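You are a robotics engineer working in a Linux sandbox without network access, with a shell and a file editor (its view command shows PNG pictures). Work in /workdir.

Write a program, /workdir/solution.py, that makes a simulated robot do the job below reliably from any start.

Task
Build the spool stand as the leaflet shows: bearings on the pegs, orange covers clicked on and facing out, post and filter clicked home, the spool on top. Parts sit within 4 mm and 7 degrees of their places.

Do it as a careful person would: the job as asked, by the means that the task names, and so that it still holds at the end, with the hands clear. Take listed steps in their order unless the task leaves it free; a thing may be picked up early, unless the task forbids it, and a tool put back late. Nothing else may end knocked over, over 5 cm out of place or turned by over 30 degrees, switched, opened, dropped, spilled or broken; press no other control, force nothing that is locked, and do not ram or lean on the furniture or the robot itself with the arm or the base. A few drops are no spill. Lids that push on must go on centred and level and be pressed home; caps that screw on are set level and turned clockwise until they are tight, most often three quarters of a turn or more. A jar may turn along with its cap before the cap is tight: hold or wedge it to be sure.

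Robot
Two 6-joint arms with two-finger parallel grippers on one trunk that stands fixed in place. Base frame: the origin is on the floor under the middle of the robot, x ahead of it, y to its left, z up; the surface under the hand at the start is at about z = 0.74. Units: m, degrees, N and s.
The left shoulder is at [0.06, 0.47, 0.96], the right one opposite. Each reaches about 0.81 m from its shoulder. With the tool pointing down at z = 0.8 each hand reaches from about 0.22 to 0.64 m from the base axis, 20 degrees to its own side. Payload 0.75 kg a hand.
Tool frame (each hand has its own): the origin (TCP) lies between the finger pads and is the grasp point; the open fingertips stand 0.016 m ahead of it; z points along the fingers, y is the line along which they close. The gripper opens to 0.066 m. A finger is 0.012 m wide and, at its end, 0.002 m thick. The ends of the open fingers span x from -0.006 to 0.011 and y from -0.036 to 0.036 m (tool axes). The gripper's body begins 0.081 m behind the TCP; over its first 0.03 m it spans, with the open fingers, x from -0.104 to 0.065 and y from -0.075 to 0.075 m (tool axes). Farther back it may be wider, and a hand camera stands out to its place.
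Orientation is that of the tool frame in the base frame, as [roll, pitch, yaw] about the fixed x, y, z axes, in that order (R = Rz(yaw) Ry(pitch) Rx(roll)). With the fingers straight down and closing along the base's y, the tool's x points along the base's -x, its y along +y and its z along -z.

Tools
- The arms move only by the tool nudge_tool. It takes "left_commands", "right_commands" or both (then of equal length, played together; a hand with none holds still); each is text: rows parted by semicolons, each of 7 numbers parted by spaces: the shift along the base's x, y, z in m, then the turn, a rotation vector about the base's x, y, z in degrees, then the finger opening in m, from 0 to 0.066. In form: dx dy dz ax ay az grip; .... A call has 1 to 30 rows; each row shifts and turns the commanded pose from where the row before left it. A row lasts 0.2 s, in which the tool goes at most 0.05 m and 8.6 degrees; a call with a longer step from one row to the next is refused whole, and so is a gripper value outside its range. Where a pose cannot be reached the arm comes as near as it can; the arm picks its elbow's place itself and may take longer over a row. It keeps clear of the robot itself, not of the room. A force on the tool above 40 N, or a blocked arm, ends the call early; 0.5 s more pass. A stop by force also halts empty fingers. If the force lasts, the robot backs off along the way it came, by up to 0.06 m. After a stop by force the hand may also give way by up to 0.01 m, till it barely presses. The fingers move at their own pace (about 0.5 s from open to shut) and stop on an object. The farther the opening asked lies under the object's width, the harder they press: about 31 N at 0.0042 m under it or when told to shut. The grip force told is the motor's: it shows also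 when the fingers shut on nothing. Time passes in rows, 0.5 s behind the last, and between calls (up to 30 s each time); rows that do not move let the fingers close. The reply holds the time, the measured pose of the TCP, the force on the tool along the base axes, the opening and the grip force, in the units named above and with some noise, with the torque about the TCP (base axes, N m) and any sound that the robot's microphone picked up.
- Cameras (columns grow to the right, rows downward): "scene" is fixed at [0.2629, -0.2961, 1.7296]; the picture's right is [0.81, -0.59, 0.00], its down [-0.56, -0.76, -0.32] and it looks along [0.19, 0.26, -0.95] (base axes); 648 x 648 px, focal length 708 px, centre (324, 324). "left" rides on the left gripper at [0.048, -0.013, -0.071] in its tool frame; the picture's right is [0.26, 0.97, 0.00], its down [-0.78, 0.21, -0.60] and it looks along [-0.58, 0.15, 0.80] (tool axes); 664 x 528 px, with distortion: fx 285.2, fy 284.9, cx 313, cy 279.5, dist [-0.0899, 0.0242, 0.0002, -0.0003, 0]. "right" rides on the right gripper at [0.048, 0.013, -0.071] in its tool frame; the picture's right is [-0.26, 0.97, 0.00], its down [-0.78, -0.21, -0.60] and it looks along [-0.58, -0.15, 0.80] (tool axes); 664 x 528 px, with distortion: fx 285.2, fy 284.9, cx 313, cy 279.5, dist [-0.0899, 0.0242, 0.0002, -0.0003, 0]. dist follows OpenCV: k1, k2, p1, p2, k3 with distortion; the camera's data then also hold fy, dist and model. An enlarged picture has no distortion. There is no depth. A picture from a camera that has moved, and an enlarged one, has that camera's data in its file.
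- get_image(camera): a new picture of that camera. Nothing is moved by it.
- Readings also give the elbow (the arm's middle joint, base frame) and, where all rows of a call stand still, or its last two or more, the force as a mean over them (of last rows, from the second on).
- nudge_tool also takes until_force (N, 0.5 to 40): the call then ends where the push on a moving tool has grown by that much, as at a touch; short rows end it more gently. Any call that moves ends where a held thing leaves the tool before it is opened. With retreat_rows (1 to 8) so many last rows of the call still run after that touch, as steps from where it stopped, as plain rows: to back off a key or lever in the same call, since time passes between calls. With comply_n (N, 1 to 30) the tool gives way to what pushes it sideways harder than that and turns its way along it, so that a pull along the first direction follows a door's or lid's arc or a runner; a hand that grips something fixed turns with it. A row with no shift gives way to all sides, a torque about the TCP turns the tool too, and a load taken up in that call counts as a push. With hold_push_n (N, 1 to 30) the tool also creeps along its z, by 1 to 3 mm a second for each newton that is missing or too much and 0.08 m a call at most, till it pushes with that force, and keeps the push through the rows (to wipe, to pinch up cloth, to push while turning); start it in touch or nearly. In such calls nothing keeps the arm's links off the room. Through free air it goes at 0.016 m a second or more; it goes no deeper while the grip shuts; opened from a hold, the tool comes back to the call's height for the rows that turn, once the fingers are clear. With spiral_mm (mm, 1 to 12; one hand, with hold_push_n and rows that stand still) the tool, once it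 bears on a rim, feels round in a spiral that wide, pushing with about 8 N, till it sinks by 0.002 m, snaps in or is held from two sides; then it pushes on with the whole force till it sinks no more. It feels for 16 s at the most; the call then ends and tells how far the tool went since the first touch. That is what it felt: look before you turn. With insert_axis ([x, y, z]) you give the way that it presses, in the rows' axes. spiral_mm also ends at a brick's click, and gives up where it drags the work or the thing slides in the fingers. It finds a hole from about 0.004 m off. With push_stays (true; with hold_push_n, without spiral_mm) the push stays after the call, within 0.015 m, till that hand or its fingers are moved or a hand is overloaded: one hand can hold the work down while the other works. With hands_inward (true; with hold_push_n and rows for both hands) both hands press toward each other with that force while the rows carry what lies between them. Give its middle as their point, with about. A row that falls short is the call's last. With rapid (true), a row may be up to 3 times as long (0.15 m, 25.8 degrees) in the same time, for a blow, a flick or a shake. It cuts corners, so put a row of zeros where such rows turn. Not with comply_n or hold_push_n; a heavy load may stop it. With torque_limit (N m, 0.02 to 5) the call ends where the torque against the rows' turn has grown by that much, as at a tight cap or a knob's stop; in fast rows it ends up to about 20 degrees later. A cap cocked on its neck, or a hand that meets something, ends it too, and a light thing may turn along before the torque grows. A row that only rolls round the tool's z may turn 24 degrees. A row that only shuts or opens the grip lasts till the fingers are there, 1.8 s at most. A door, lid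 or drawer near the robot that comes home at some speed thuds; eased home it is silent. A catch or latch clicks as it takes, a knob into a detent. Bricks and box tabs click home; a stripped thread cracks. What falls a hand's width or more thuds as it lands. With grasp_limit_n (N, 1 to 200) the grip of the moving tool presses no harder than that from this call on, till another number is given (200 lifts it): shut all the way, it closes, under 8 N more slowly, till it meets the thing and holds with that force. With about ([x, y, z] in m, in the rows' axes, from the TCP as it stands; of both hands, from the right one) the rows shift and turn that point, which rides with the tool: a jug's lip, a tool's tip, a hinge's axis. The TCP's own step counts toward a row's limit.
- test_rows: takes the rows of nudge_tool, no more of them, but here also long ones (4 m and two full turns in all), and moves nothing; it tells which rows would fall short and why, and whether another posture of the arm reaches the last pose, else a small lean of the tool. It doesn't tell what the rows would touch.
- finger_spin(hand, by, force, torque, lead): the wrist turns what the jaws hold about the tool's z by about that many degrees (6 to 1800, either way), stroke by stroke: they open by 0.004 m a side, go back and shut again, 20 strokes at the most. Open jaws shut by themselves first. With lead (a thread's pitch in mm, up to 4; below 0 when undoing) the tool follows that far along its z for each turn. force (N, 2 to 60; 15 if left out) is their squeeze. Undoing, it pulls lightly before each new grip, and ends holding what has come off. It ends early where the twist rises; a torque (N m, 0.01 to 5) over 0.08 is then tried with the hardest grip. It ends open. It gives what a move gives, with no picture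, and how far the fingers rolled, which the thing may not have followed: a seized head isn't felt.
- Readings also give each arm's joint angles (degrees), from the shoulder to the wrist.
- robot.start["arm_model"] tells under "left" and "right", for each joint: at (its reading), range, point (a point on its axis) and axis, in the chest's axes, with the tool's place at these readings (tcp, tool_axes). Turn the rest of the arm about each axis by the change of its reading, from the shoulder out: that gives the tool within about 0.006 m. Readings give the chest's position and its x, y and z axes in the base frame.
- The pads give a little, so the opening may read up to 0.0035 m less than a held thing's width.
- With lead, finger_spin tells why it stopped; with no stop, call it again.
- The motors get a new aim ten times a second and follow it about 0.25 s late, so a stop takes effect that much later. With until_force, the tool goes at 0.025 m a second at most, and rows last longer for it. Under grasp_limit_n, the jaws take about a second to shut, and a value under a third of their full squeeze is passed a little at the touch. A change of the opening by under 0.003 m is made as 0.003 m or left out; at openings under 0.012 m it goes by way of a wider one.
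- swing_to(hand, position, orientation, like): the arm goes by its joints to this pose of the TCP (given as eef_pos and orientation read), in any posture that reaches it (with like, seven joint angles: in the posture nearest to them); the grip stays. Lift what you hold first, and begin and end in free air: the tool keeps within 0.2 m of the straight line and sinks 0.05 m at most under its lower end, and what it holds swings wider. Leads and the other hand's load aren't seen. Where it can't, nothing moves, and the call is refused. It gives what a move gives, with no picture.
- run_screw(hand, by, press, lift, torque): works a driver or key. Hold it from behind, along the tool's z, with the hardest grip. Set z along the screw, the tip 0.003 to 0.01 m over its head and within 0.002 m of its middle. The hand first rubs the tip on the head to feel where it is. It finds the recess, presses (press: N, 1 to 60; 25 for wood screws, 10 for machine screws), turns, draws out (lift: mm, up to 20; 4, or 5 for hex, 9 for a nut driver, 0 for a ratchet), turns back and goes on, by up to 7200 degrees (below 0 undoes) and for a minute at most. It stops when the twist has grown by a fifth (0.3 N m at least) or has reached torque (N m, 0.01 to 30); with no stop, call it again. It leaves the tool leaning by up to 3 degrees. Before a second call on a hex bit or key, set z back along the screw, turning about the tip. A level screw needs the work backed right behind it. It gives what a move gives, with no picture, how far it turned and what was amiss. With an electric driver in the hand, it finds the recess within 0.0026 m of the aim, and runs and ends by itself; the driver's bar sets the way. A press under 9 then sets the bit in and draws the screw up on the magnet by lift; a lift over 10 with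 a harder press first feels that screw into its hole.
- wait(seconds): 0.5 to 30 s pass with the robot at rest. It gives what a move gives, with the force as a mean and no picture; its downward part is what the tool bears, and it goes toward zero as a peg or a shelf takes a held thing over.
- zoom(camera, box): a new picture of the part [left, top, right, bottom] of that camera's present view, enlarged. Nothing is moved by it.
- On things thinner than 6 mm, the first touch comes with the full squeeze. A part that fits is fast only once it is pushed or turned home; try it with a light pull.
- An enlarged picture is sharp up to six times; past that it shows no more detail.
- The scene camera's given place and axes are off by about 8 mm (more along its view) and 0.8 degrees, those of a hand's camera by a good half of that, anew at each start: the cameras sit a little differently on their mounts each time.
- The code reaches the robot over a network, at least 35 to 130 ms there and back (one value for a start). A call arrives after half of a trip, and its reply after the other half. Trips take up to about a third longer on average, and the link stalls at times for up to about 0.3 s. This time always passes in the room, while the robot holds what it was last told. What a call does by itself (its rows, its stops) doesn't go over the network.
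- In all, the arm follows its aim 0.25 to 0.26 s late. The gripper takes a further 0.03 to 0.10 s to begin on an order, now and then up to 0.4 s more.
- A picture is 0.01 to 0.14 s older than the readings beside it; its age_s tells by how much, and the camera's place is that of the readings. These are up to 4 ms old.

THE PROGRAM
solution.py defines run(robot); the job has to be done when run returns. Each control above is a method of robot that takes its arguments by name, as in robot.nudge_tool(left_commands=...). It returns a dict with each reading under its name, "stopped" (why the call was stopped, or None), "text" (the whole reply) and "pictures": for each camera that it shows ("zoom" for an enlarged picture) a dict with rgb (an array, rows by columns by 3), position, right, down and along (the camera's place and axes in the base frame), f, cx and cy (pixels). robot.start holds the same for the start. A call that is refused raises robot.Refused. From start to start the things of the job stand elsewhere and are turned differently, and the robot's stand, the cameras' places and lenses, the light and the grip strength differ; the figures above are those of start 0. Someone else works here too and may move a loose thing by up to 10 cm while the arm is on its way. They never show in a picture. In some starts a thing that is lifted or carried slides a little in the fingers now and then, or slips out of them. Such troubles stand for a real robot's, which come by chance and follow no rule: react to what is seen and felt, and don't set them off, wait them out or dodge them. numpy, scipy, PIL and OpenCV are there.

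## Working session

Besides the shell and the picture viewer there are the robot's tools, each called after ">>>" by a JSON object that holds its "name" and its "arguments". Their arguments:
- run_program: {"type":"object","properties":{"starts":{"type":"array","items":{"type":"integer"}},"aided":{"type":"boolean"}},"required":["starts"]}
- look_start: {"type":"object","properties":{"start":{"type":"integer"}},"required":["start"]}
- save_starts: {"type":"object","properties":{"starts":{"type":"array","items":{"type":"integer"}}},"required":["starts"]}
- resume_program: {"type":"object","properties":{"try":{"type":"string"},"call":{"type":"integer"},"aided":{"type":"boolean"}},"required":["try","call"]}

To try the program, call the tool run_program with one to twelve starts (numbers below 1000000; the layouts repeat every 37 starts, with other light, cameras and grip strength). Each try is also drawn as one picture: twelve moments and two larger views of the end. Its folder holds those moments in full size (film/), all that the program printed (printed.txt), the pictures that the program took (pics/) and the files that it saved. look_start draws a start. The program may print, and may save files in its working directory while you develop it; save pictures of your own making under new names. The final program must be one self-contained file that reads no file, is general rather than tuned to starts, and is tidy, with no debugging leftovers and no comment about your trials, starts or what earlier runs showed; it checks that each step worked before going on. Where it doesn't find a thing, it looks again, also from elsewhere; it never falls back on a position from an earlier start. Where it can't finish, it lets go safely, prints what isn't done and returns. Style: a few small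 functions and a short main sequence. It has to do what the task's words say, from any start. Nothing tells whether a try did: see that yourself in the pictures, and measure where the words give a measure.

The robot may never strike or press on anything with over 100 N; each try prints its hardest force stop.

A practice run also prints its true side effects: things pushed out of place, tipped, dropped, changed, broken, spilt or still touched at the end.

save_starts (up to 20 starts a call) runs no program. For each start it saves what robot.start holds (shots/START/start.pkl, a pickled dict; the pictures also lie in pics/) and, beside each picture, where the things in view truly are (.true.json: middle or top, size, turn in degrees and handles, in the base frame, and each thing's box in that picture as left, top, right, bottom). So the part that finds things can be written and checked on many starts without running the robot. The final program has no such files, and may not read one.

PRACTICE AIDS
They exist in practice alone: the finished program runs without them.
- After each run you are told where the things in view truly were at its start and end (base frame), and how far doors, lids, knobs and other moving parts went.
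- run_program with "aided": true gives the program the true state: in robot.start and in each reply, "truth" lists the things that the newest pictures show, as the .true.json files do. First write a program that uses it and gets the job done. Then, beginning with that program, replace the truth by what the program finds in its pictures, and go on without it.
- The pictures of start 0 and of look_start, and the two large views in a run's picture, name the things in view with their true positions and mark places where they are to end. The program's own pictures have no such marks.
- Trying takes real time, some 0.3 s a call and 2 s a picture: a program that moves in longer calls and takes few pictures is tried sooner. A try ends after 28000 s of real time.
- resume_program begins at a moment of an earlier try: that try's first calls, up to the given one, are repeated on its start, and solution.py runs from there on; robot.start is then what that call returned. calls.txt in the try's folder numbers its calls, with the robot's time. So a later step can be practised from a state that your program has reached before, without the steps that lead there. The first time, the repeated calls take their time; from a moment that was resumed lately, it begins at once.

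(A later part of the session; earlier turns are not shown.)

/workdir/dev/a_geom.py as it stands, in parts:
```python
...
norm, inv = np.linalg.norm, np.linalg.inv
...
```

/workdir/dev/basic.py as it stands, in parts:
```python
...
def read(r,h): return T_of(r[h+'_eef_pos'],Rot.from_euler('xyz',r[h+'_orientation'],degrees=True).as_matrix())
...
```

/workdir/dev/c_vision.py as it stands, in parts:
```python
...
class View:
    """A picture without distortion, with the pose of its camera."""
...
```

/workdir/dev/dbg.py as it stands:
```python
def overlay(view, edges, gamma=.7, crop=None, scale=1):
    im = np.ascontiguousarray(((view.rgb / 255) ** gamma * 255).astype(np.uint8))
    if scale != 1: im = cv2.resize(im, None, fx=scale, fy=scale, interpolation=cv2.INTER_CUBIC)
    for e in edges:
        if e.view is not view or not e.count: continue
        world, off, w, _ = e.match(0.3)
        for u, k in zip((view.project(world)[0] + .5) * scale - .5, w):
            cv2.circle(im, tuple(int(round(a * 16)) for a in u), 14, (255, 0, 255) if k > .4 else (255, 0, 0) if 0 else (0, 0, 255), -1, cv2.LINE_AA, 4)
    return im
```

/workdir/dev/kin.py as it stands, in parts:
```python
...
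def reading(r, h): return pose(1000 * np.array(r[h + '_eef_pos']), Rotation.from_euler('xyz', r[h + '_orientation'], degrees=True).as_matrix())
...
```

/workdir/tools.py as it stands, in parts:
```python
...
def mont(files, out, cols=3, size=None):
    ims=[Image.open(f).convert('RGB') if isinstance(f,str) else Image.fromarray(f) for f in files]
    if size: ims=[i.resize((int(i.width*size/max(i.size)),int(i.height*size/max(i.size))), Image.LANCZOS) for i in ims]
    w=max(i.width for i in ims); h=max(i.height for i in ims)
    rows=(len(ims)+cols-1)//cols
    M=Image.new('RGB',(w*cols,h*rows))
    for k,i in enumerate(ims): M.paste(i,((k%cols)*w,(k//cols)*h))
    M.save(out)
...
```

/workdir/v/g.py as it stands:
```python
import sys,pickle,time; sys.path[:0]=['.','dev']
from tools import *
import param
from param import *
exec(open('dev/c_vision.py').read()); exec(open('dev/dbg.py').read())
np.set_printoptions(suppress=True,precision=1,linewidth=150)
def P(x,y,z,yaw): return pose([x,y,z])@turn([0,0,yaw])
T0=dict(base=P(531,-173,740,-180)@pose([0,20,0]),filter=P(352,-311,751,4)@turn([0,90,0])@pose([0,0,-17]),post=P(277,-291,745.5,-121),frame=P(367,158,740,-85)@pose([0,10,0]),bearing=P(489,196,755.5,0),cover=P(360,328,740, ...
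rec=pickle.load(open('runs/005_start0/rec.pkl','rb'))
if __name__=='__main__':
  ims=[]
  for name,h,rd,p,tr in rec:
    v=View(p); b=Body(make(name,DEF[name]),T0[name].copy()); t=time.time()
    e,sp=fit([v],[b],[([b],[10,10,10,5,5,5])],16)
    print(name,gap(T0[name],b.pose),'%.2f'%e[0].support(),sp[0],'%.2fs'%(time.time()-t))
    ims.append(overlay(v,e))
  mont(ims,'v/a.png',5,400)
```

>>> {"name": "run_program", "arguments": {"starts": [0,1,2,3,4,5,7,9,11,13,16,19], "aided": true}}

```text
start 0: the program ran to its end; ended at 35 s after 32 calls; force stops 0; side effects: none; picture: runs/011_start0/film.png
truly, at the start (base frame, m): stand base middle [0.531, -0.173, 0.756], turned -180.0 degrees; roller frame middle [0.403, -0.016, 0.75], turned -68.0 degrees; ball bearing middle [0.494, 0.248, 0.755], turned -96.0 degrees; ball bearing middle [0.489, 0.196, 0.755], turned -96.0 degrees; roller frame middle [0.367, 0.158, 0.75], turned -85.0 degrees; ball bearing middle [0.484, 0.144, 0.755], turned -96.0 degrees; ball bearing middle [0.478, 0.092, 0.755], turned -96.0 degrees; small spool middle [0.506, -0.36, 0.817], turned 8.0 degrees; frame cover middle [0.36, 0.328, 0.744], turned -129.0 degrees; frame cover middle [0.581, 0.099, 0.744], turned -58.0 degrees; guide post middle [0.277, -0.291, 0.78], turned -121.0 degrees; dust filter middle [0.352, -0.311, 0.751], turned 4.0 degrees; bearing rack middle [0.486, 0.17, 0.748], turned -96.0 degrees; post holder middle [0.277, -0.291, 0.749], turned -121.0 degrees; spool chock middle [0.506, -0.36, 0.75], turned -82.0 degrees
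truly, at the end (base frame, m): stand base middle [0.531, -0.173, 0.756], turned -180.0 degrees; roller frame middle [0.403, -0.016, 0.75], turned -68.0 degrees; ball bearing middle [0.494, 0.248, 0.755], turned -96.0 degrees; ball bearing middle [0.489, 0.196, 0.755], turned -96.0 degrees; roller frame middle [0.367, 0.158, 0.75], turned -85.0 degrees; ball bearing middle [0.484, 0.144, 0.755], turned -96.0 degrees; ball bearing middle [0.478, 0.092, 0.755], turned -96.0 degrees; small spool middle [0.506, -0.36, 0.817], turned 8.0 degrees; frame cover middle [0.36, 0.328, 0.744], turned -129.0 degrees; frame cover middle [0.581, 0.099, 0.744], turned -58.0 degrees; guide post middle [0.277, -0.291, 0.78], turned -121.0 degrees; dust filter middle [0.352, -0.311, 0.751], turned 4.0 degrees; post holder middle [0.277, -0.291, 0.749], turned -121.0 degrees; red tape gun middle [0.414, 0.549, 0.769], turned 10.0 degrees; spool chock middle [0.506, -0.36, 0.75], turned -82.0 degrees; bearing rack middle [0.486, 0.17, 0.748], turned -96.0 degrees

start 1: the program ran to its end; ended at 37 s after 32 calls; force stops 0; side effects: none; picture: runs/011_start1/film.png
truly, at the start (base frame, m): stand base middle [0.529, -0.16, 0.756], turned 177.0 degrees; roller frame middle [0.311, -0.109, 0.75], turned -16.0 degrees; ball bearing middle [0.481, 0.252, 0.755], turned -68.0 degrees; ball bearing middle [0.5, 0.204, 0.755], turned -68.0 degrees; roller frame middle [0.324, 0.319, 0.75], turned -98.0 degrees; ball bearing middle [0.52, 0.156, 0.755], turned -68.0 degrees; ball bearing middle [0.539, 0.108, 0.755], turned -68.0 degrees; small spool middle [0.434, -0.36, 0.817], turned 17.0 degrees; frame cover middle [0.497, -0.007, 0.744], turned 170.0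 degrees; frame cover middle [0.354, 0.129, 0.744], turned 154.0 degrees; guide post middle [0.318, -0.262, 0.78], turned -97.0 degrees; dust filter middle [0.287, -0.351, 0.751], turned 174.0 degrees; post holder middle [0.318, -0.262, 0.749], turned -97.0 degrees; bearing rack middle [0.51, 0.18, 0.748], turned -68.0 degrees; spool chock middle [0.434, -0.36, 0.75], turned -73.0 degrees; red tape gun middle [0.414, 0.549, 0.769], turned 10.0 degrees
truly, at the end (base frame, m): stand base middle [0.529, -0.16, 0.756], turned 177.0 degrees; roller frame middle [0.311, -0.109, 0.75], turned -16.0 degrees; ball bearing middle [0.481, 0.252, 0.755], turned -68.0 degrees; ball bearing middle [0.5, 0.204, 0.755], turned -68.0 degrees; roller frame middle [0.324, 0.319, 0.75], turned -98.0 degrees; ball bearing middle [0.52, 0.156, 0.755], turned -68.0 degrees; ball bearing middle [0.539, 0.108, 0.755], turned -68.0 degrees; small spool middle [0.434, -0.36, 0.817], turned 17.0 degrees; frame cover middle [0.497, -0.007, 0.744], turned 170.0 degrees; frame cover middle [0.354, 0.129, 0.744], turned 154.0 degrees; guide post middle [0.318, -0.262, 0.78], turned -97.0 degrees; dust filter middle [0.287, -0.351, 0.751], turned 174.0 degrees; spool chock middle [0.434, -0.36, 0.75], turned -73.0 degrees; post holder middle [0.318, -0.262, 0.749], turned -97.0 degrees; red tape gun middle [0.414, 0.549, 0.769], turned 10.0 degrees; bearing rack middle [0.51, 0.18, 0.748], turned -68.0 degrees

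start 2: the program ran to its end; ended at 38 s after 32 calls; force stops 0; side effects: none; picture: runs/011_start2/film.png
truly, at the start (base frame, m): stand base middle [0.514, -0.238, 0.756], turned 97.0 degrees; roller frame middle [0.574, -0.04, 0.75], turned 105.0 degrees; ball bearing middle [0.419, 0.12, 0.755], turned -86.0 degrees; ball bearing middle [0.423, 0.069, 0.755], turned -86.0 degrees; roller frame middle [0.461, 0.246, 0.75], turned -86.0 degrees; ball bearing middle [0.427, 0.017, 0.755], turned -86.0 degrees; ball bearing middle [0.431, -0.035, 0.755], turned -86.0 degrees; small spool middle [0.575, -0.397, 0.817], turned -18.0 degrees; frame cover middle [0.338, -0.242, 0.744], turned -30.0 degrees; frame cover middle [0.325, 0.073, 0.744], turned -92.0 degrees; guide post middle [0.34, -0.359, 0.78], turned -127.0 degrees; dust filter middle [0.394, -0.517, 0.751], turned 115.0 degrees; post holder middle [0.34, -0.359, 0.749], turned -127.0 degrees; spool chock middle [0.575, -0.397, 0.75], turned -108.0 degrees; bearing rack middle [0.425, 0.043, 0.748], turned -86.0 degrees
truly, at the end (base frame, m): stand base middle [0.514, -0.238, 0.756], turned 97.0 degrees; roller frame middle [0.574, -0.04, 0.75], turned 105.0 degrees; ball bearing middle [0.419, 0.12, 0.755], turned -86.0 degrees; ball bearing middle [0.423, 0.069, 0.755], turned -86.0 degrees; roller frame middle [0.461, 0.246, 0.75], turned -86.0 degrees; ball bearing middle [0.427, 0.017, 0.755], turned -86.0 degrees; ball bearing middle [0.431, -0.035, 0.755], turned -86.0 degrees; small spool middle [0.575, -0.397, 0.817], turned -18.0 degrees; frame cover middle [0.338, -0.242, 0.744], turned -30.0 degrees; frame cover middle [0.325, 0.073, 0.744], turned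 -92.0 degrees; guide post middle [0.34, -0.359, 0.78], turned -127.0 degrees; dust filter middle [0.394, -0.517, 0.751], turned 115.0 degrees; post holder middle [0.34, -0.359, 0.749], turned -127.0 degrees; red tape gun middle [0.464, 0.449, 0.769], turned 10.0 degrees; spool chock middle [0.575, -0.397, 0.75], turned -108.0 degrees; brown carton right bottom flap middle [0.338, 0.655, 0.744], turned to -0.0 degrees (shut 90.0, open 0.0)
truly, parts that move: brown carton right wall turns from 90 (shut) to 0 (open) degrees: 2 at the start, 2 to 2 on the way, 2 at the end; brown carton right bottom flap turns from 90 (shut) to 0 (open) degrees: -0 at the start, -0 to -0 on the way, -0 at the end

start 3: the program ran to its end; ended at 41 s after 32 calls; force stops 0; side effects: none; picture: runs/011_start3/film.png
truly, at the start (base frame, m): stand base middle [0.433, -0.296, 0.756], turned -88.0 degrees; roller frame middle [0.624, -0.304, 0.75], turned -106.0 degrees; ball bearing middle [0.455, -0.033, 0.755], turned -69.0 degrees; ball bearing middle [0.473, -0.081, 0.755], turned -69.0 degrees; roller frame middle [0.499, 0.084, 0.75], turned -102.0 degrees; ball bearing middle [0.492, -0.13, 0.755], turned -69.0 degrees; ball bearing middle [0.51, -0.178, 0.755], turned -69.0 degrees; small spool middle [0.492, -0.521, 0.817], turned 27.0 degrees; frame cover middle [0.636, -0.058, 0.744], turned -87.0 degrees; frame cover middle [0.382, 0.157, 0.744], turned 70.0 degrees; guide post middle [0.372, -0.45, 0.78], turned -99.0 degrees; dust filter middle [0.31, -0.522, 0.751], turned 108.0 degrees; post holder middle [0.372, -0.45, 0.749], turned -99.0 degrees; spool chock middle [0.492, -0.521, 0.75], turned -63.0 degrees; bearing rack middle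 [0.482, -0.106, 0.748], turned -69.0 degrees
truly, at the end (base frame, m): stand base middle [0.433, -0.296, 0.756], turned -88.0 degrees; roller frame middle [0.624, -0.304, 0.75], turned -106.0 degrees; ball bearing middle [0.455, -0.033, 0.755], turned -69.0 degrees; ball bearing middle [0.473, -0.081, 0.755], turned -69.0 degrees; roller frame middle [0.499, 0.084, 0.75], turned -102.0 degrees; ball bearing middle [0.492, -0.13, 0.755], turned -69.0 degrees; ball bearing middle [0.51, -0.178, 0.755], turned -69.0 degrees; small spool middle [0.492, -0.521, 0.817], turned 27.0 degrees; frame cover middle [0.636, -0.058, 0.744], turned -87.0 degrees; frame cover middle [0.382, 0.157, 0.744], turned 70.0 degrees; guide post middle [0.372, -0.45, 0.78], turned -99.0 degrees; dust filter middle [0.31, -0.522, 0.751], turned 108.0 degrees; post holder middle [0.372, -0.45, 0.749], turned -99.0 degrees; red tape gun middle [0.464, 0.399, 0.769], turned 10.0 degrees; spool chock middle [0.492, -0.521, 0.75], turned -63.0 degrees; brown carton right bottom flap middle [0.338, 0.605, 0.744], turned to -0.0 degrees (shut 90.0, open 0.0)
truly, parts that move: brown carton right wall turns from 90 (shut) to 0 (open) degrees: 2 at the start, 2 to 2 on the way, 2 at the end; brown carton right bottom flap turns from 90 (shut) to 0 (open) degrees: -0 at the start, -0 to -0 on the way, -0 at the end

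start 4: the program ran to its end; ended at 39 s after 32 calls; force stops 0; side effects: none; picture: runs/011_start4/film.png
truly, at the start (base frame, m): stand base middle [0.475, -0.204, 0.756], turned 148.0 degrees; roller frame middle [0.56, 0.026, 0.75], turned -13.0 degrees; ball bearing middle [0.416, 0.127, 0.755], turned -110.0 degrees; ball bearing middle [0.398, 0.078, 0.755], turned -110.0 degrees; roller frame middle [0.473, 0.243, 0.75], turned -131.0 degrees; ball bearing middle [0.38, 0.029, 0.755], turned -110.0 degrees; ball bearing middle [0.362, -0.019, 0.755], turned -110.0 degrees; small spool middle [0.386, -0.484, 0.817], turned -36.0 degrees; frame cover middle [0.246, -0.159, 0.744], turned -84.0 degrees; frame cover middle [0.244, 0.121, 0.744], turned 89.0 degrees; guide post middle [0.288, -0.34, 0.78], turned -74.0 degrees; dust filter middle [0.32, -0.183, 0.751], turned -169.0 degrees; post holder middle [0.288, -0.34, 0.749], turned -74.0 degrees; spool chock middle [0.386, -0.484, 0.75], turned -126.0 degrees; bearing rack middle [0.389, 0.054, 0.748], turned -110.0 degrees; leaflet middle [0.773, -0.185, 0.873], turned -93.0 degrees
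truly, at the end (base frame, m): stand base middle [0.475, -0.204, 0.756], turned 148.0 degrees; roller frame middle [0.56, 0.026, 0.75], turned -13.0 degrees; ball bearing middle [0.416, 0.127, 0.755], turned -110.0 degrees; ball bearing middle [0.398, 0.078, 0.755], turned -110.0 degrees; roller frame middle [0.473, 0.243, 0.75], turned -131.0 degrees; ball bearing middle [0.38, 0.029, 0.755], turned -110.0 degrees; ball bearing middle [0.362, -0.019, 0.755], turned -110.0 degrees; small spool middle [0.386, -0.484, 0.817], turned -36.0 degrees; frame cover middle [0.246, -0.159, 0.744], turned -84.0 degrees; frame cover middle [0.244, 0.121, 0.744], turned 89.0 degrees; guide post middle [0.288, -0.34, 0.78], turned -74.0 degrees; dust filter middle [0.32, -0.183, 0.751], turned -169.0 degrees; red tape gun middle [0.414, 0.449, 0.769], turned 10.0 degrees; post holder middle [0.288, -0.34, 0.749], turned -74.0 degrees; spool chock middle [0.386, -0.484, 0.75], turned -126.0 degrees; brown carton right wall middle [0.37, 0.655, 0.744], turned to 2.0 degrees (shut 90.0, open 0.0)
truly, parts that move: brown carton right wall turns from 90 (shut) to 0 (open) degrees: 2 at the start, 2 to 2 on the way, 2 at the end; brown carton right bottom flap turns from 90 (shut) to 0 (open) degrees: -0 at the start, -0 to -0 on the way, -0 at the end

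start 5: the program ran to its end; ended at 34 s after 32 calls; force stops 0; side effects: none; picture: runs/011_start5/film.png
truly, at the start (base frame, m): stand base middle [0.446, -0.138, 0.756], turned -82.0 degrees; roller frame middle [0.379, 0.032, 0.75], turned 50.0 degrees; ball bearing middle [0.525, 0.211, 0.755], turned -87.0 degrees; ball bearing middle [0.527, 0.159, 0.755], turned -87.0 degrees; roller frame middle [0.505, 0.332, 0.75], turned -69.0 degrees; ball bearing middle [0.53, 0.107, 0.755], turned -87.0 degrees; ball bearing middle [0.533, 0.055, 0.755], turned -87.0 degrees; small spool middle [0.46, -0.284, 0.817], turned -10.0 degrees; frame cover middle [0.285, -0.007, 0.744], turned 86.0 degrees; frame cover middle [0.304, 0.187, 0.744], turned -23.0 degrees; guide post middle [0.313, -0.287, 0.78], turned -87.0 degrees; dust filter middle [0.373, -0.431, 0.751], turned 101.0 degrees; bearing rack middle [0.529, 0.133, 0.748], turned -87.0 degrees; post holder middle [0.313, -0.287, 0.749], turned -87.0 degrees; spool chock middle [0.46, -0.284, 0.75], turned -100.0 degrees
truly, at the end (base frame, m): stand base middle [0.446, -0.138, 0.756], turned -82.0 degrees; roller frame middle [0.379, 0.032, 0.75], turned 50.0 degrees; ball bearing middle [0.525, 0.211, 0.755], turned -87.0 degrees; ball bearing middle [0.527, 0.159, 0.755], turned -87.0 degrees; roller frame middle [0.505, 0.332, 0.75], turned -69.0 degrees; ball bearing middle [0.53, 0.107, 0.755], turned -87.0 degrees; ball bearing middle [0.533, 0.055, 0.755], turned -87.0 degrees; small spool middle [0.46, -0.284, 0.817], turned -10.0 degrees; frame cover middle [0.285, -0.007, 0.744], turned 86.0 degrees; frame cover middle [0.304, 0.187, 0.744], turned -23.0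 degrees; guide post middle [0.313, -0.287, 0.78], turned -87.0 degrees; dust filter middle [0.373, -0.431, 0.751], turned 101.0 degrees; post holder middle [0.313, -0.287, 0.749], turned -87.0 degrees; red tape gun middle [0.414, 0.549, 0.769], turned 10.0 degrees; spool chock middle [0.46, -0.284, 0.75], turned -100.0 degrees

start 7: the program ran to its end; ended at 41 s after 32 calls; force stops 0; side effects: none; picture: runs/011_start7/film.png
truly, at the start (base frame, m): stand base middle [0.349, -0.263, 0.756], turned 8.0 degrees; roller frame middle [0.392, -0.044, 0.75], turned -87.0 degrees; ball bearing middle [0.466, 0.035, 0.755], turned -85.0 degrees; ball bearing middle [0.471, -0.017, 0.755], turned -85.0 degrees; roller frame middle [0.406, 0.135, 0.75], turned -30.0 degrees; ball bearing middle [0.475, -0.069, 0.755], turned -85.0 degrees; ball bearing middle [0.48, -0.121, 0.755], turned -85.0 degrees; small spool middle [0.431, -0.471, 0.817], turned -6.0 degrees; frame cover middle [0.509, -0.277, 0.744], turned -104.0 degrees; frame cover middle [0.282, -0.059, 0.744], turned 120.0 degrees; guide post middle [0.3, -0.445, 0.78], turned -76.0 degrees; dust filter middle [0.55, -0.49, 0.751], turned -27.0 degrees; spool chock middle [0.431, -0.471, 0.75], turned -96.0 degrees; post holder middle [0.3, -0.445, 0.749], turned -76.0 degrees; bearing rack middle [0.473, -0.043, 0.748], turned -85.0 degrees; leaflet middle [0.76, -0.262, 0.873], turned -72.0 degrees
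truly, at the end (base frame, m): stand base middle [0.349, -0.263, 0.756], turned 8.0 degrees; roller frame middle [0.392, -0.044, 0.75], turned -87.0 degrees; ball bearing middle [0.466, 0.035, 0.755], turned -85.0 degrees; ball bearing middle [0.471, -0.017, 0.755], turned -85.0 degrees; roller frame middle [0.406, 0.135, 0.75], turned -30.0 degrees; ball bearing middle [0.475, -0.069, 0.755], turned -85.0 degrees; ball bearing middle [0.48, -0.121, 0.755], turned -85.0 degrees; small spool middle [0.431, -0.471, 0.817], turned -6.0 degrees; frame cover middle [0.509, -0.277, 0.744], turned -104.0 degrees; frame cover middle [0.282, -0.059, 0.744], turned 120.0 degrees; guide post middle [0.3, -0.445, 0.78], turned -76.0 degrees; dust filter middle [0.55, -0.49, 0.751], turned -27.0 degrees; red tape gun middle [0.414, 0.399, 0.769], turned 10.0 degrees; post holder middle [0.3, -0.445, 0.749], turned -76.0 degrees; spool chock middle [0.431, -0.471, 0.75], turned -96.0 degrees; brown carton right wall middle [0.37, 0.605, 0.744], turned to 2.0 degrees (shut 90.0, open 0.0)
truly, parts that move: brown carton right wall turns from 90 (shut) to 0 (open) degrees: 2 at the start, 2 to 2 on the way, 2 at the end; brown carton right bottom flap turns from 90 (shut) to 0 (open) degrees: -0 at the start, -0 to -0 on the way, -0 at the end

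start 9: the program ran to its end; ended at 37 s after 32 calls; force stops 0; side effects: none; picture: runs/011_start9/film.png
truly, at the start (base frame, m): stand base middle [0.473, -0.193, 0.756], turned -121.0 degrees; roller frame middle [0.655, 0.148, 0.75], turned 94.0 degrees; ball bearing middle [0.498, 0.134, 0.755], turned -89.0 degrees; ball bearing middle [0.498, 0.082, 0.755], turned -89.0 degrees; roller frame middle [0.384, 0.046, 0.75], turned 12.0 degrees; ball bearing middle [0.499, 0.03, 0.755], turned -89.0 degrees; ball bearing middle [0.5, -0.022, 0.755], turned -89.0 degrees; small spool middle [0.515, -0.355, 0.817], turned 1.0 degrees; frame cover middle [0.314, -0.087, 0.744], turned -80.0 degrees; frame cover middle [0.412, 0.277, 0.744], turned 11.0 degrees; guide post middle [0.268, -0.203, 0.78], turned -83.0 degrees; dust filter middle [0.309, -0.44, 0.751], turned 102.0 degrees; post holder middle [0.268, -0.203, 0.749], turned -83.0 degrees; spool chock middle [0.515, -0.355, 0.75], turned -90.0 degrees; bearing rack middle [0.499, 0.056, 0.748], turned -89.0 degrees; leaflet middle [0.734, -0.224, 0.873], turned -92.0 degrees
truly, at the end (base frame, m): stand base middle [0.473, -0.193, 0.756], turned -121.0 degrees; roller frame middle [0.655, 0.148, 0.75], turned 94.0 degrees; ball bearing middle [0.498, 0.134, 0.755], turned -89.0 degrees; ball bearing middle [0.498, 0.082, 0.755], turned -89.0 degrees; roller frame middle [0.384, 0.046, 0.75], turned 12.0 degrees; ball bearing middle [0.499, 0.03, 0.755], turned -89.0 degrees; ball bearing middle [0.5, -0.022, 0.755], turned -89.0 degrees; small spool middle [0.515, -0.355, 0.817], turned 1.0 degrees; frame cover middle [0.314, -0.087, 0.744], turned -80.0 degrees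; frame cover middle [0.412, 0.277, 0.744], turned 11.0 degrees; guide post middle [0.268, -0.203, 0.78], turned -83.0 degrees; dust filter middle [0.309, -0.44, 0.751], turned 102.0 degrees; red tape gun middle [0.414, 0.499, 0.769], turned 10.0 degrees; spool chock middle [0.515, -0.355, 0.75], turned -90.0 degrees; post holder middle [0.268, -0.203, 0.749], turned -83.0 degrees; brown carton right wall middle [0.37, 0.705, 0.744], turned to 2.0 degrees (shut 90.0, open 0.0)
truly, parts that move: brown carton right wall turns from 90 (shut) to 0 (open) degrees: 2 at the start, 2 to 2 on the way, 2 at the end

start 11: the program ran to its end; ended at 37 s after 32 calls; force stops 0; side effects: none; picture: runs/011_start11/film.png
truly, at the start (base frame, m): stand base middle [0.383, -0.115, 0.756], turned 89.0 degrees; roller frame middle [0.536, 0.338, 0.75], turned 112.0 degrees; ball bearing middle [0.49, 0.225, 0.755], turned -90.0 degrees; ball bearing middle [0.49, 0.173, 0.755], turned -90.0 degrees; roller frame middle [0.552, 0.086, 0.75], turned 94.0 degrees; ball bearing middle [0.49, 0.121, 0.755], turned -90.0 degrees; ball bearing middle [0.49, 0.069, 0.755], turned -90.0 degrees; small spool middle [0.47, -0.326, 0.817], turned -1.0 degrees; frame cover middle [0.392, 0.089, 0.744], turned 51.0 degrees; frame cover middle [0.302, 0.197, 0.744], turned 150.0 degrees; guide post middle [0.301, -0.276, 0.78], turned -96.0 degrees; dust filter middle [0.399, -0.254, 0.751], turned -16.0 degrees; post holder middle [0.301, -0.276, 0.749], turned -96.0 degrees; bearing rack middle [0.49, 0.147, 0.748], turned -90.0 degrees; spool chock middle [0.47, -0.326, 0.75], turned -91.0 degrees
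truly, at the end (base frame, m): stand base middle [0.383, -0.115, 0.756], turned 89.0 degrees; roller frame middle [0.536, 0.338, 0.75], turned 112.0 degrees; ball bearing middle [0.49, 0.225, 0.755], turned -90.0 degrees; ball bearing middle [0.49, 0.173, 0.755], turned -90.0 degrees; roller frame middle [0.552, 0.086, 0.75], turned 94.0 degrees; ball bearing middle [0.49, 0.121, 0.755], turned -90.0 degrees; ball bearing middle [0.49, 0.069, 0.755], turned -90.0 degrees; small spool middle [0.47, -0.326, 0.817], turned -1.0 degrees; frame cover middle [0.392, 0.089, 0.744], turned 51.0 degrees; frame cover middle [0.302, 0.197, 0.744], turned 150.0 degrees; guide post middle [0.301, -0.276, 0.78], turned -96.0 degrees; dust filter middle [0.399, -0.254, 0.751], turned -16.0 degrees; post holder middle [0.301, -0.276, 0.749], turned -96.0 degrees; spool chock middle [0.47, -0.326, 0.75], turned -91.0 degrees; red tape gun middle [0.414, 0.549, 0.769], turned 10.0 degrees; bearing rack middle [0.49, 0.147, 0.748], turned -90.0 degrees

start 13: the program ran to its end; ended at 36 s after 32 calls; force stops 0; side effects: none; picture: runs/011_start13/film.png
truly, at the start (base frame, m): stand base middle [0.419, -0.113, 0.756], turned 3.0 degrees; roller frame middle [0.593, -0.109, 0.75], turned 171.0 degrees; ball bearing middle [0.553, 0.228, 0.755], turned -69.0 degrees; ball bearing middle [0.572, 0.179, 0.755], turned -69.0 degrees; roller frame middle [0.441, 0.356, 0.75], turned 176.0 degrees; ball bearing middle [0.59, 0.131, 0.755], turned -69.0 degrees; ball bearing middle [0.609, 0.082, 0.755], turned -69.0 degrees; small spool middle [0.44, -0.345, 0.817], turned -9.0 degrees; frame cover middle [0.378, 0.026, 0.744], turned -177.0 degrees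; frame cover middle [0.435, 0.215, 0.744], turned 94.0 degrees; guide post middle [0.279, -0.243, 0.78], turned -72.0 degrees; dust filter middle [0.282, -0.335, 0.751], turned 57.0 degrees; bearing rack middle [0.581, 0.155, 0.748], turned -69.0 degrees; post holder middle [0.279, -0.243, 0.749], turned -72.0 degrees; spool chock middle [0.44, -0.345, 0.75], turned -99.0 degrees; red tape gun middle [0.414, 0.549, 0.769], turned 10.0 degrees
truly, at the end (base frame, m): stand base middle [0.419, -0.113, 0.756], turned 3.0 degrees; roller frame middle [0.593, -0.109, 0.75], turned 171.0 degrees; ball bearing middle [0.553, 0.228, 0.755], turned -69.0 degrees; ball bearing middle [0.572, 0.179, 0.755], turned -69.0 degrees; roller frame middle [0.441, 0.356, 0.75], turned 176.0 degrees; ball bearing middle [0.59, 0.131, 0.755], turned -69.0 degrees; ball bearing middle [0.609, 0.082, 0.755], turned -69.0 degrees; small spool middle [0.44, -0.345, 0.817], turned -9.0 degrees; frame cover middle [0.378, 0.026, 0.744], turned -177.0 degrees; frame cover middle [0.435, 0.215, 0.744], turned 94.0 degrees; guide post middle [0.279, -0.243, 0.78], turned -72.0 degrees; dust filter middle [0.282, -0.335, 0.751], turned 57.0 degrees; spool chock middle [0.44, -0.345, 0.75], turned -99.0 degrees; red tape gun middle [0.414, 0.549, 0.769], turned 10.0 degrees; post holder middle [0.279, -0.243, 0.749], turned -72.0 degrees

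start 16: the program ran to its end; ended at 39 s after 32 calls; force stops 0; side effects: none; picture: runs/011_start16/film.png
truly, at the start (base frame, m): stand base middle [0.485, -0.295, 0.756], turned 85.0 degrees; roller frame middle [0.457, -0.138, 0.75], turned -118.0 degrees; ball bearing middle [0.594, -0.009, 0.755], turned -108.0 degrees; ball bearing middle [0.578, -0.059, 0.755], turned -108.0 degrees; roller frame middle [0.578, 0.16, 0.75], turned 2.0 degrees; ball bearing middle [0.562, -0.108, 0.755], turned -108.0 degrees; ball bearing middle [0.545, -0.157, 0.755], turned -108.0 degrees; small spool middle [0.549, -0.522, 0.817], turned -5.0 degrees; frame cover middle [0.339, -0.129, 0.744], turned 29.0 degrees; frame cover middle [0.325, -0.012, 0.744], turned -173.0 degrees; guide post middle [0.452, -0.423, 0.78], turned -95.0 degrees; dust filter middle [0.347, -0.249, 0.751], turned 83.0 degrees; post holder middle [0.452, -0.423, 0.749], turned -95.0 degrees; bearing rack middle [0.57, -0.083, 0.748], turned -108.0 degrees; spool chock middle [0.549, -0.522, 0.75], turned -95.0 degrees; leaflet middle [0.772, -0.302, 0.873], turned -82.0 degrees
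truly, at the end (base frame, m): stand base middle [0.485, -0.295, 0.756], turned 85.0 degrees; roller frame middle [0.457, -0.138, 0.75], turned -118.0 degrees; ball bearing middle [0.594, -0.009, 0.755], turned -108.0 degrees; ball bearing middle [0.578, -0.059, 0.755], turned -108.0 degrees; roller frame middle [0.578, 0.16, 0.75], turned 2.0 degrees; ball bearing middle [0.562, -0.108, 0.755], turned -108.0 degrees; ball bearing middle [0.545, -0.157, 0.755], turned -108.0 degrees; small spool middle [0.549, -0.522, 0.817], turned -5.0 degrees; frame cover middle [0.339, -0.129, 0.744], turned 29.0 degrees; frame cover middle [0.325, -0.012, 0.744], turned -173.0 degrees; guide post middle [0.452, -0.423, 0.78], turned -95.0 degrees; dust filter middle [0.347, -0.249, 0.751], turned 83.0 degrees; red tape gun middle [0.464, 0.399, 0.769], turned 10.0 degrees; post holder middle [0.452, -0.423, 0.749], turned -95.0 degrees; brown carton right wall middle [0.42, 0.605, 0.744], turned to 2.0 degrees (shut 90.0, open 0.0); spool chock middle [0.549, -0.522, 0.75], turned -95.0 degrees
truly, parts that move: brown carton right wall turns from 90 (shut) to 0 (open) degrees: 2 at the start, 2 to 2 on the way, 2 at the end; brown carton right bottom flap turns from 90 (shut) to 0 (open) degrees: -0 at the start, -0 to -0 on the way, -0 at the end

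start 19: the program ran to its end; ended at 37 s after 32 calls; force stops 0; side effects: none; picture: runs/011_start19/film.png
truly, at the start (base frame, m): stand base middle [0.495, -0.168, 0.756], turned 179.0 degrees; roller frame middle [0.403, 0.136, 0.75], turned -80.0 degrees; ball bearing middle [0.526, 0.184, 0.755], turned -96.0 degrees; ball bearing middle [0.52, 0.132, 0.755], turned -96.0 degrees; roller frame middle [0.255, 0.28, 0.75], turned -85.0 degrees; ball bearing middle [0.515, 0.08, 0.755], turned -96.0 degrees; ball bearing middle [0.509, 0.029, 0.755], turned -96.0 degrees; small spool middle [0.436, -0.328, 0.817], turned -4.0 degrees; frame cover middle [0.278, 0.112, 0.744], turned -106.0 degrees; frame cover middle [0.3, -0.098, 0.744], turned -173.0 degrees; guide post middle [0.305, -0.195, 0.78], turned -95.0 degrees; dust filter middle [0.384, -0.46, 0.751], turned 125.0 degrees; bearing rack middle [0.517, 0.106, 0.748], turned -96.0 degrees; post holder middle [0.305, -0.195, 0.749], turned -95.0 degrees; spool chock middle [0.436, -0.328, 0.75], turned -94.0 degrees; leaflet middle [0.698, -0.12, 0.873], turned -91.0 degrees
truly, at the end (base frame, m): stand base middle [0.495, -0.168, 0.756], turned 179.0 degrees; roller frame middle [0.403, 0.136, 0.75], turned -80.0 degrees; ball bearing middle [0.526, 0.184, 0.755], turned -96.0 degrees; ball bearing middle [0.52, 0.132, 0.755], turned -96.0 degrees; roller frame middle [0.255, 0.28, 0.75], turned -85.0 degrees; ball bearing middle [0.515, 0.08, 0.755], turned -96.0 degrees; ball bearing middle [0.509, 0.029, 0.755], turned -96.0 degrees; small spool middle [0.436, -0.328, 0.817], turned -4.0 degrees; frame cover middle [0.278, 0.112, 0.744], turned -106.0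 degrees; frame cover middle [0.3, -0.098, 0.744], turned -173.0 degrees; guide post middle [0.305, -0.195, 0.78], turned -95.0 degrees; dust filter middle [0.384, -0.46, 0.751], turned 125.0 degrees; spool chock middle [0.436, -0.328, 0.75], turned -94.0 degrees; red tape gun middle [0.414, 0.549, 0.769], turned 10.0 degrees; post holder middle [0.305, -0.195, 0.749], turned -95.0 degrees
```

```bash
cd /workdir; cat > v/s1.py <<'E'
import pickle,sys; sys.path.insert(0,'.')
from tools import *
ims=[]
for s in (0,1,2,3,4,5,7,9,11,13,16,19):
    rec=pickle.load(open(f'runs/011_start{s}/rec.pkl','rb'))
    ims+=[rec[i][3]['rgb'] for i in (1,7,8)]
mont(ims,'v/a.png',6,332)
E
python3 v/s1.py
```

```text
(no output)
```

View /workdir/v/a.png

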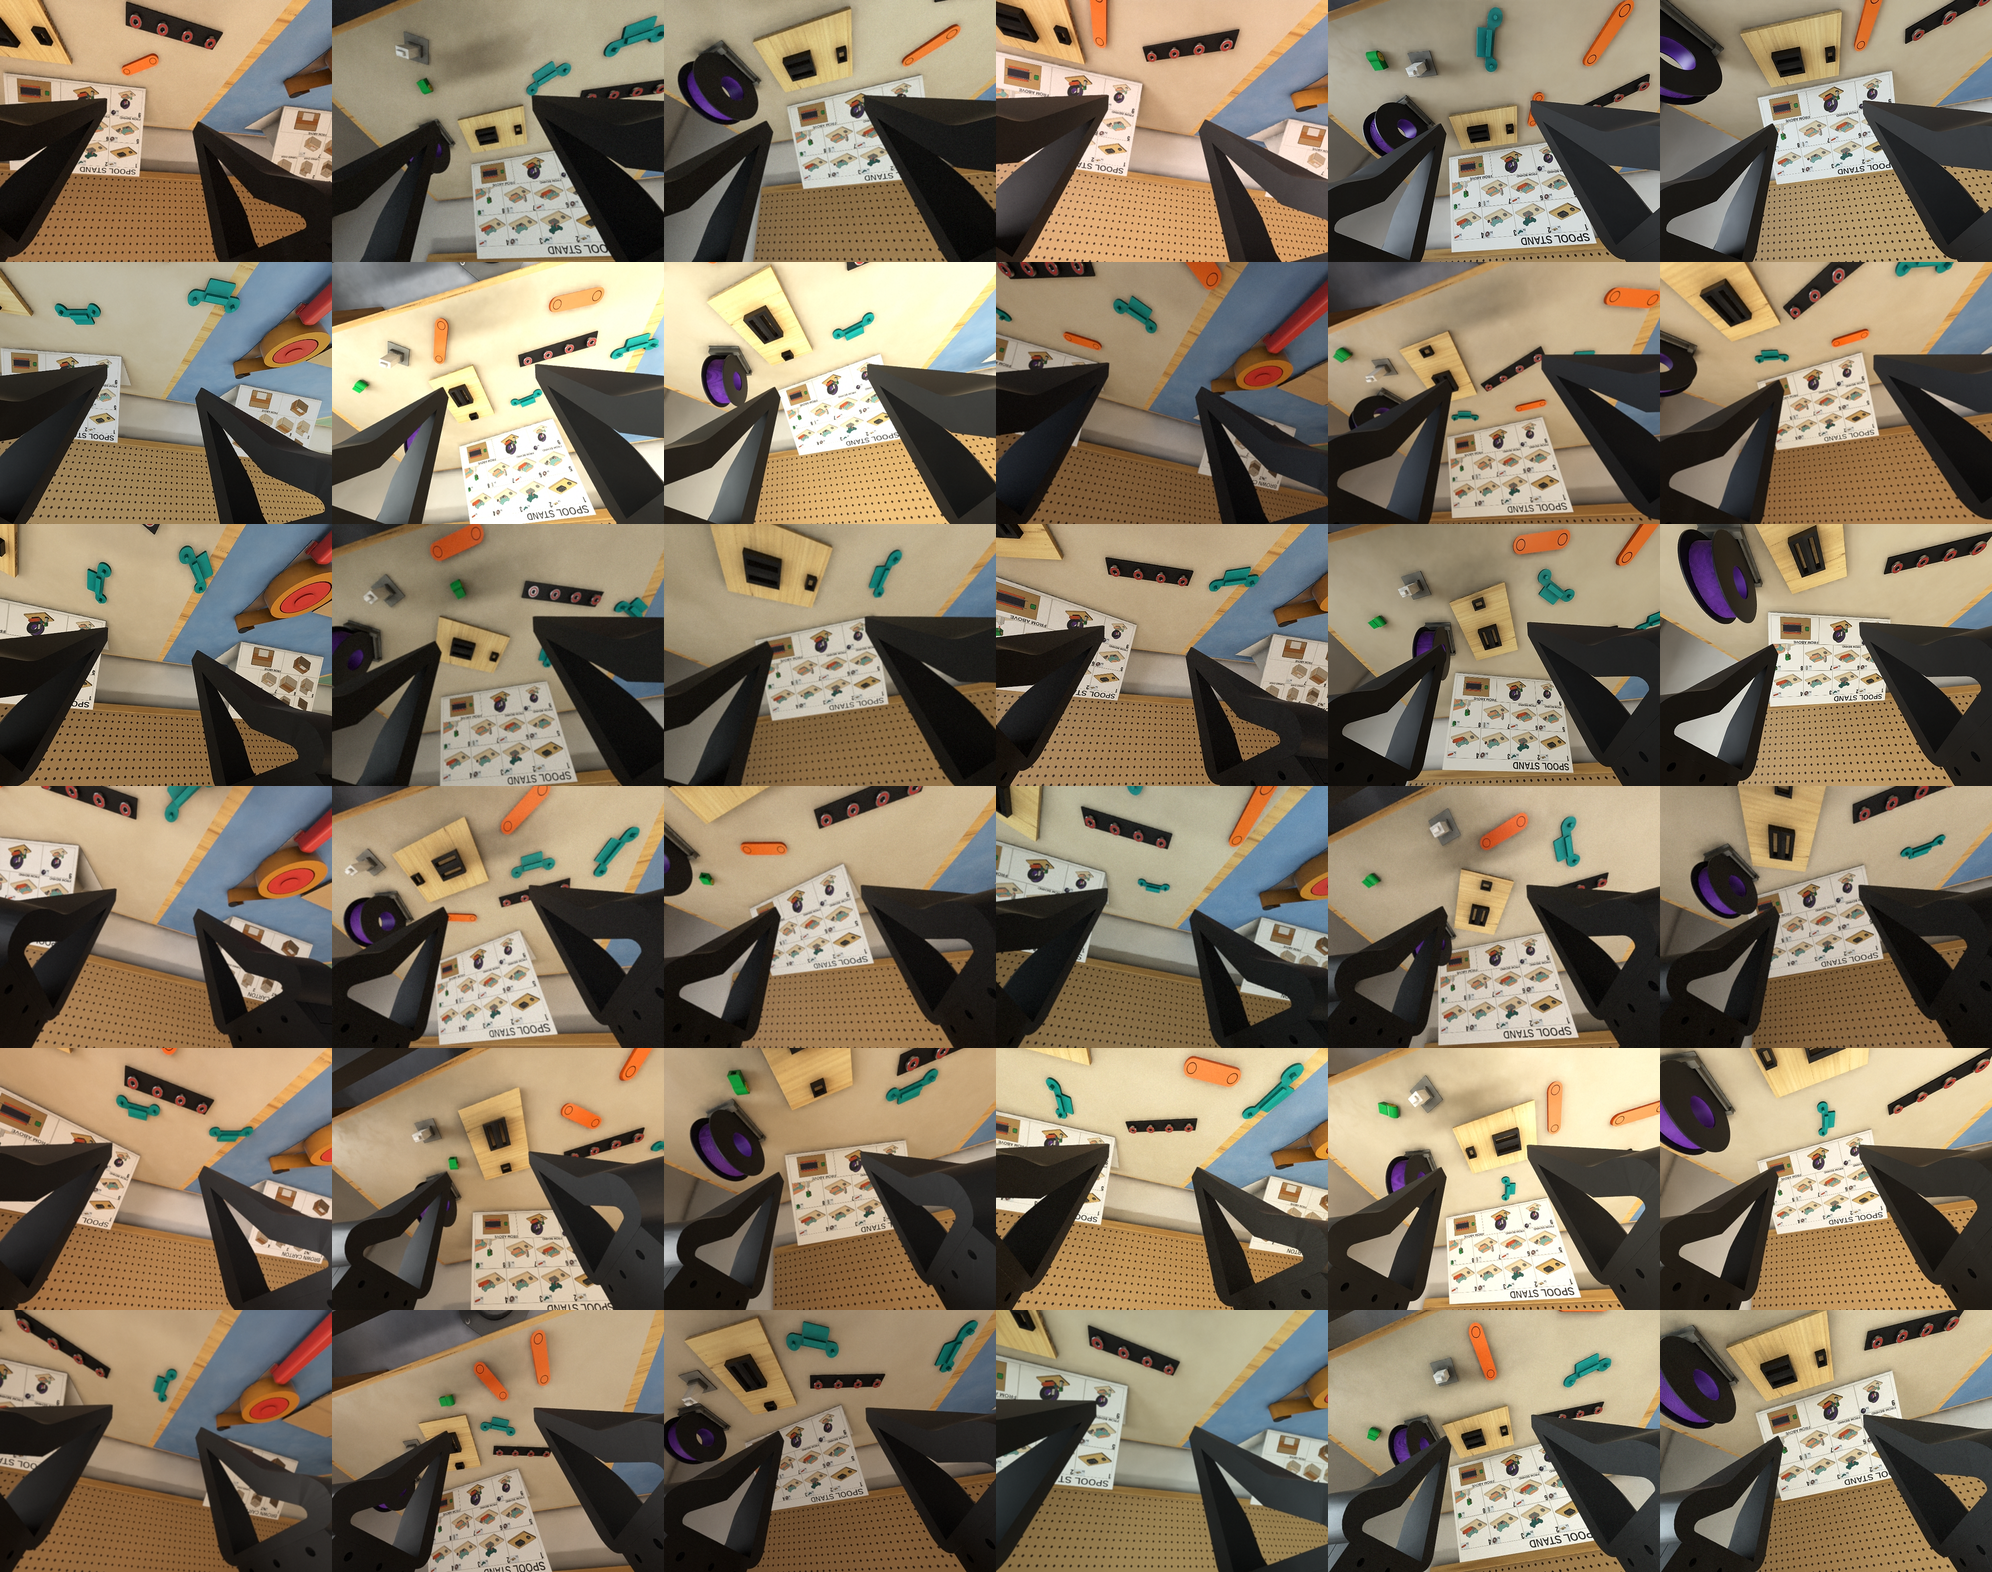

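```bash
cd /workdir; cat > v/s2.py <<'E'
import pickle,sys; sys.path[:0]=['.','dev','v']
from tools import *
from g import *
exec(open('dev/kin.py').read())
np.set_printoptions(suppress=True,precision=2,linewidth=170)
ims=[]
for s in (0,1,2,3,4,5,7,9,11,13,16,19):
    rec=pickle.load(open(f'runs/011_start{s}/rec.pkl','rb'))
    for i in (4,11):
        tag,h,rd,p,tr=rec[i]; v=View(p); M=inv(reading(rd,h))@v.pose
        print(s,h,M[:3,3],M[:3,2],M[:3,0],round(v.f,1),v.centre,v.size,[rec[i+k][2][h+'_width'] for k in range(3)])
    if s in(2,): ims+=[((rec[i][3]['rgb']/255)**.6*255).astype(np.uint8) for i in (4,5,6,11,12,13)]
mont(ims,'v/a.png',3)
E
python3 v/s2.py
```

```text
0 left [ 48.4  -14.06 -71.88] [-0.58  0.15  0.8 ] [ 0.26  0.97 -0.  ] 261.3 [311.2 276. ] [664 524] [0.0659, 0.0449, 0.0251]
0 right [ 48.71  13.32 -70.02] [-0.58 -0.15  0.8 ] [-0.26  0.97 -0.  ] 261.3 [311.2 276. ] [664 524] [0.0659, 0.0449, 0.0251]
1 left [ 48.4  -14.08 -71.86] [-0.58  0.15  0.8 ] [0.26 0.97 0.  ] 261.3 [311.2 276. ] [664 524] [0.066, 0.0449, 0.0252]
1 right [ 48.11  12.97 -70.07] [-0.58 -0.15  0.8 ] [-0.26  0.97 -0.  ] 261.3 [311.2 276. ] [664 524] [0.066, 0.0449, 0.0252]
2 left [ 48.08 -14.07 -72.19] [-0.58  0.15  0.8 ] [ 0.26  0.97 -0.  ] 261.3 [311.2 276. ] [664 524] [0.0661, 0.0451, 0.0249]
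2 right [ 48.23  13.   -70.05] [-0.58 -0.15  0.8 ] [-0.26  0.97 -0.  ] 261.3 [311.2 276. ] [664 524] [0.0661, 0.0451, 0.0249]
3 left [ 48.38 -14.04 -71.86] [-0.58  0.15  0.8 ] [0.26 0.97 0.  ] 261.3 [311.2 276. ] [664 524] [0.0659, 0.045, 0.025]
3 right [ 48.35  12.8  -69.97] [-0.58 -0.15  0.8 ] [-0.26  0.97 -0.  ] 261.3 [311.2 276. ] [664 524] [0.0659, 0.045, 0.025]
4 left [ 48.18 -14.17 -72.03] [-0.57  0.15  0.8 ] [ 0.26  0.97 -0.  ] 261.3 [311.2 276. ] [664 524] [0.0661, 0.045, 0.025]
4 right [ 48.35  13.09 -69.71] [-0.57 -0.15  0.8 ] [-0.26  0.97 -0.  ] 261.3 [311.2 276. ] [664 524] [0.0661, 0.045, 0.025]
5 left [ 48.2  -13.87 -72.14] [-0.58  0.15  0.8 ] [0.26 0.97 0.  ] 261.3 [311.2 276. ] [664 524] [0.066, 0.0449, 0.0251]
5 right [ 48.59  13.44 -69.88] [-0.58 -0.15  0.8 ] [-0.26  0.97 -0.  ] 261.3 [311.2 276. ] [664 524] [0.066, 0.0449, 0.0251]
7 left [ 48.28 -14.21 -71.97] [-0.58  0.15  0.8 ] [ 0.26  0.97 -0.  ] 261.3 [311.2 276. ] [664 524] [0.0661, 0.0449, 0.0249]
7 right [ 48.59  13.04 -69.99] [-0.58 -0.15  0.8 ] [-0.26  0.97 -0.  ] 261.3 [311.2 276. ] [664 524] [0.0661, 0.0449, 0.0249]
9 left [ 48.28 -14.12 -71.87] [-0.58  0.15  0.8 ] [0.25 0.97 0.  ] 261.3 [311.2 276. ] [664 524] [0.0659, 0.045, 0.0251]
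9 right [ 48.45  13.31 -69.96] [-0.58 -0.15  0.8 ] [-0.26  0.97  0.  ] 261.3 [311.2 276. ] [664 524] [0.0659, 0.045, 0.0251]
11 left [ 47.95 -14.17 -72.04] [-0.58  0.15  0.8 ] [0.26 0.97 0.  ] 261.3 [311.2 276. ] [664 524] [0.066, 0.045, 0.025]
11 right [ 48.71  12.97 -69.97] [-0.58 -0.15  0.8 ] [-0.26  0.97  0.  ] 261.3 [311.2 276. ] [664 524] [0.066, 0.045, 0.025]
13 left [ 48.3  -14.24 -71.96] [-0.58  0.15  0.8 ] [0.26 0.97 0.  ] 261.3 [311.2 276. ] [664 524] [0.066, 0.0451, 0.0251]
13 right [ 48.26  13.11 -69.96] [-0.58 -0.15  0.8 ] [-0.26  0.97  0.  ] 261.3 [311.2 276. ] [664 524] [0.066, 0.0451, 0.0251]
16 left [ 48.37 -14.3  -71.79] [-0.58  0.15  0.8 ] [ 0.25  0.97 -0.  ] 261.3 [311.2 276. ] [664 524] [0.0661, 0.0451, 0.0248]
16 right [ 48.12  12.94 -70.24] [-0.58 -0.15  0.8 ] [-0.26  0.97 -0.  ] 261.3 [311.2 276. ] [664 524] [0.0661, 0.0451, 0.0248]
19 left [ 48.15 -14.06 -71.86] [-0.58  0.15  0.8 ] [ 0.26  0.97 -0.  ] 261.3 [311.2 276. ] [664 524] [0.066, 0.045, 0.025]
19 right [ 48.28  12.68 -69.71] [-0.58 -0.15  0.8 ] [-0.26  0.97 -0.  ] 261.3 [311.2 276. ] [664 524] [0.066, 0.045, 0.025]
```

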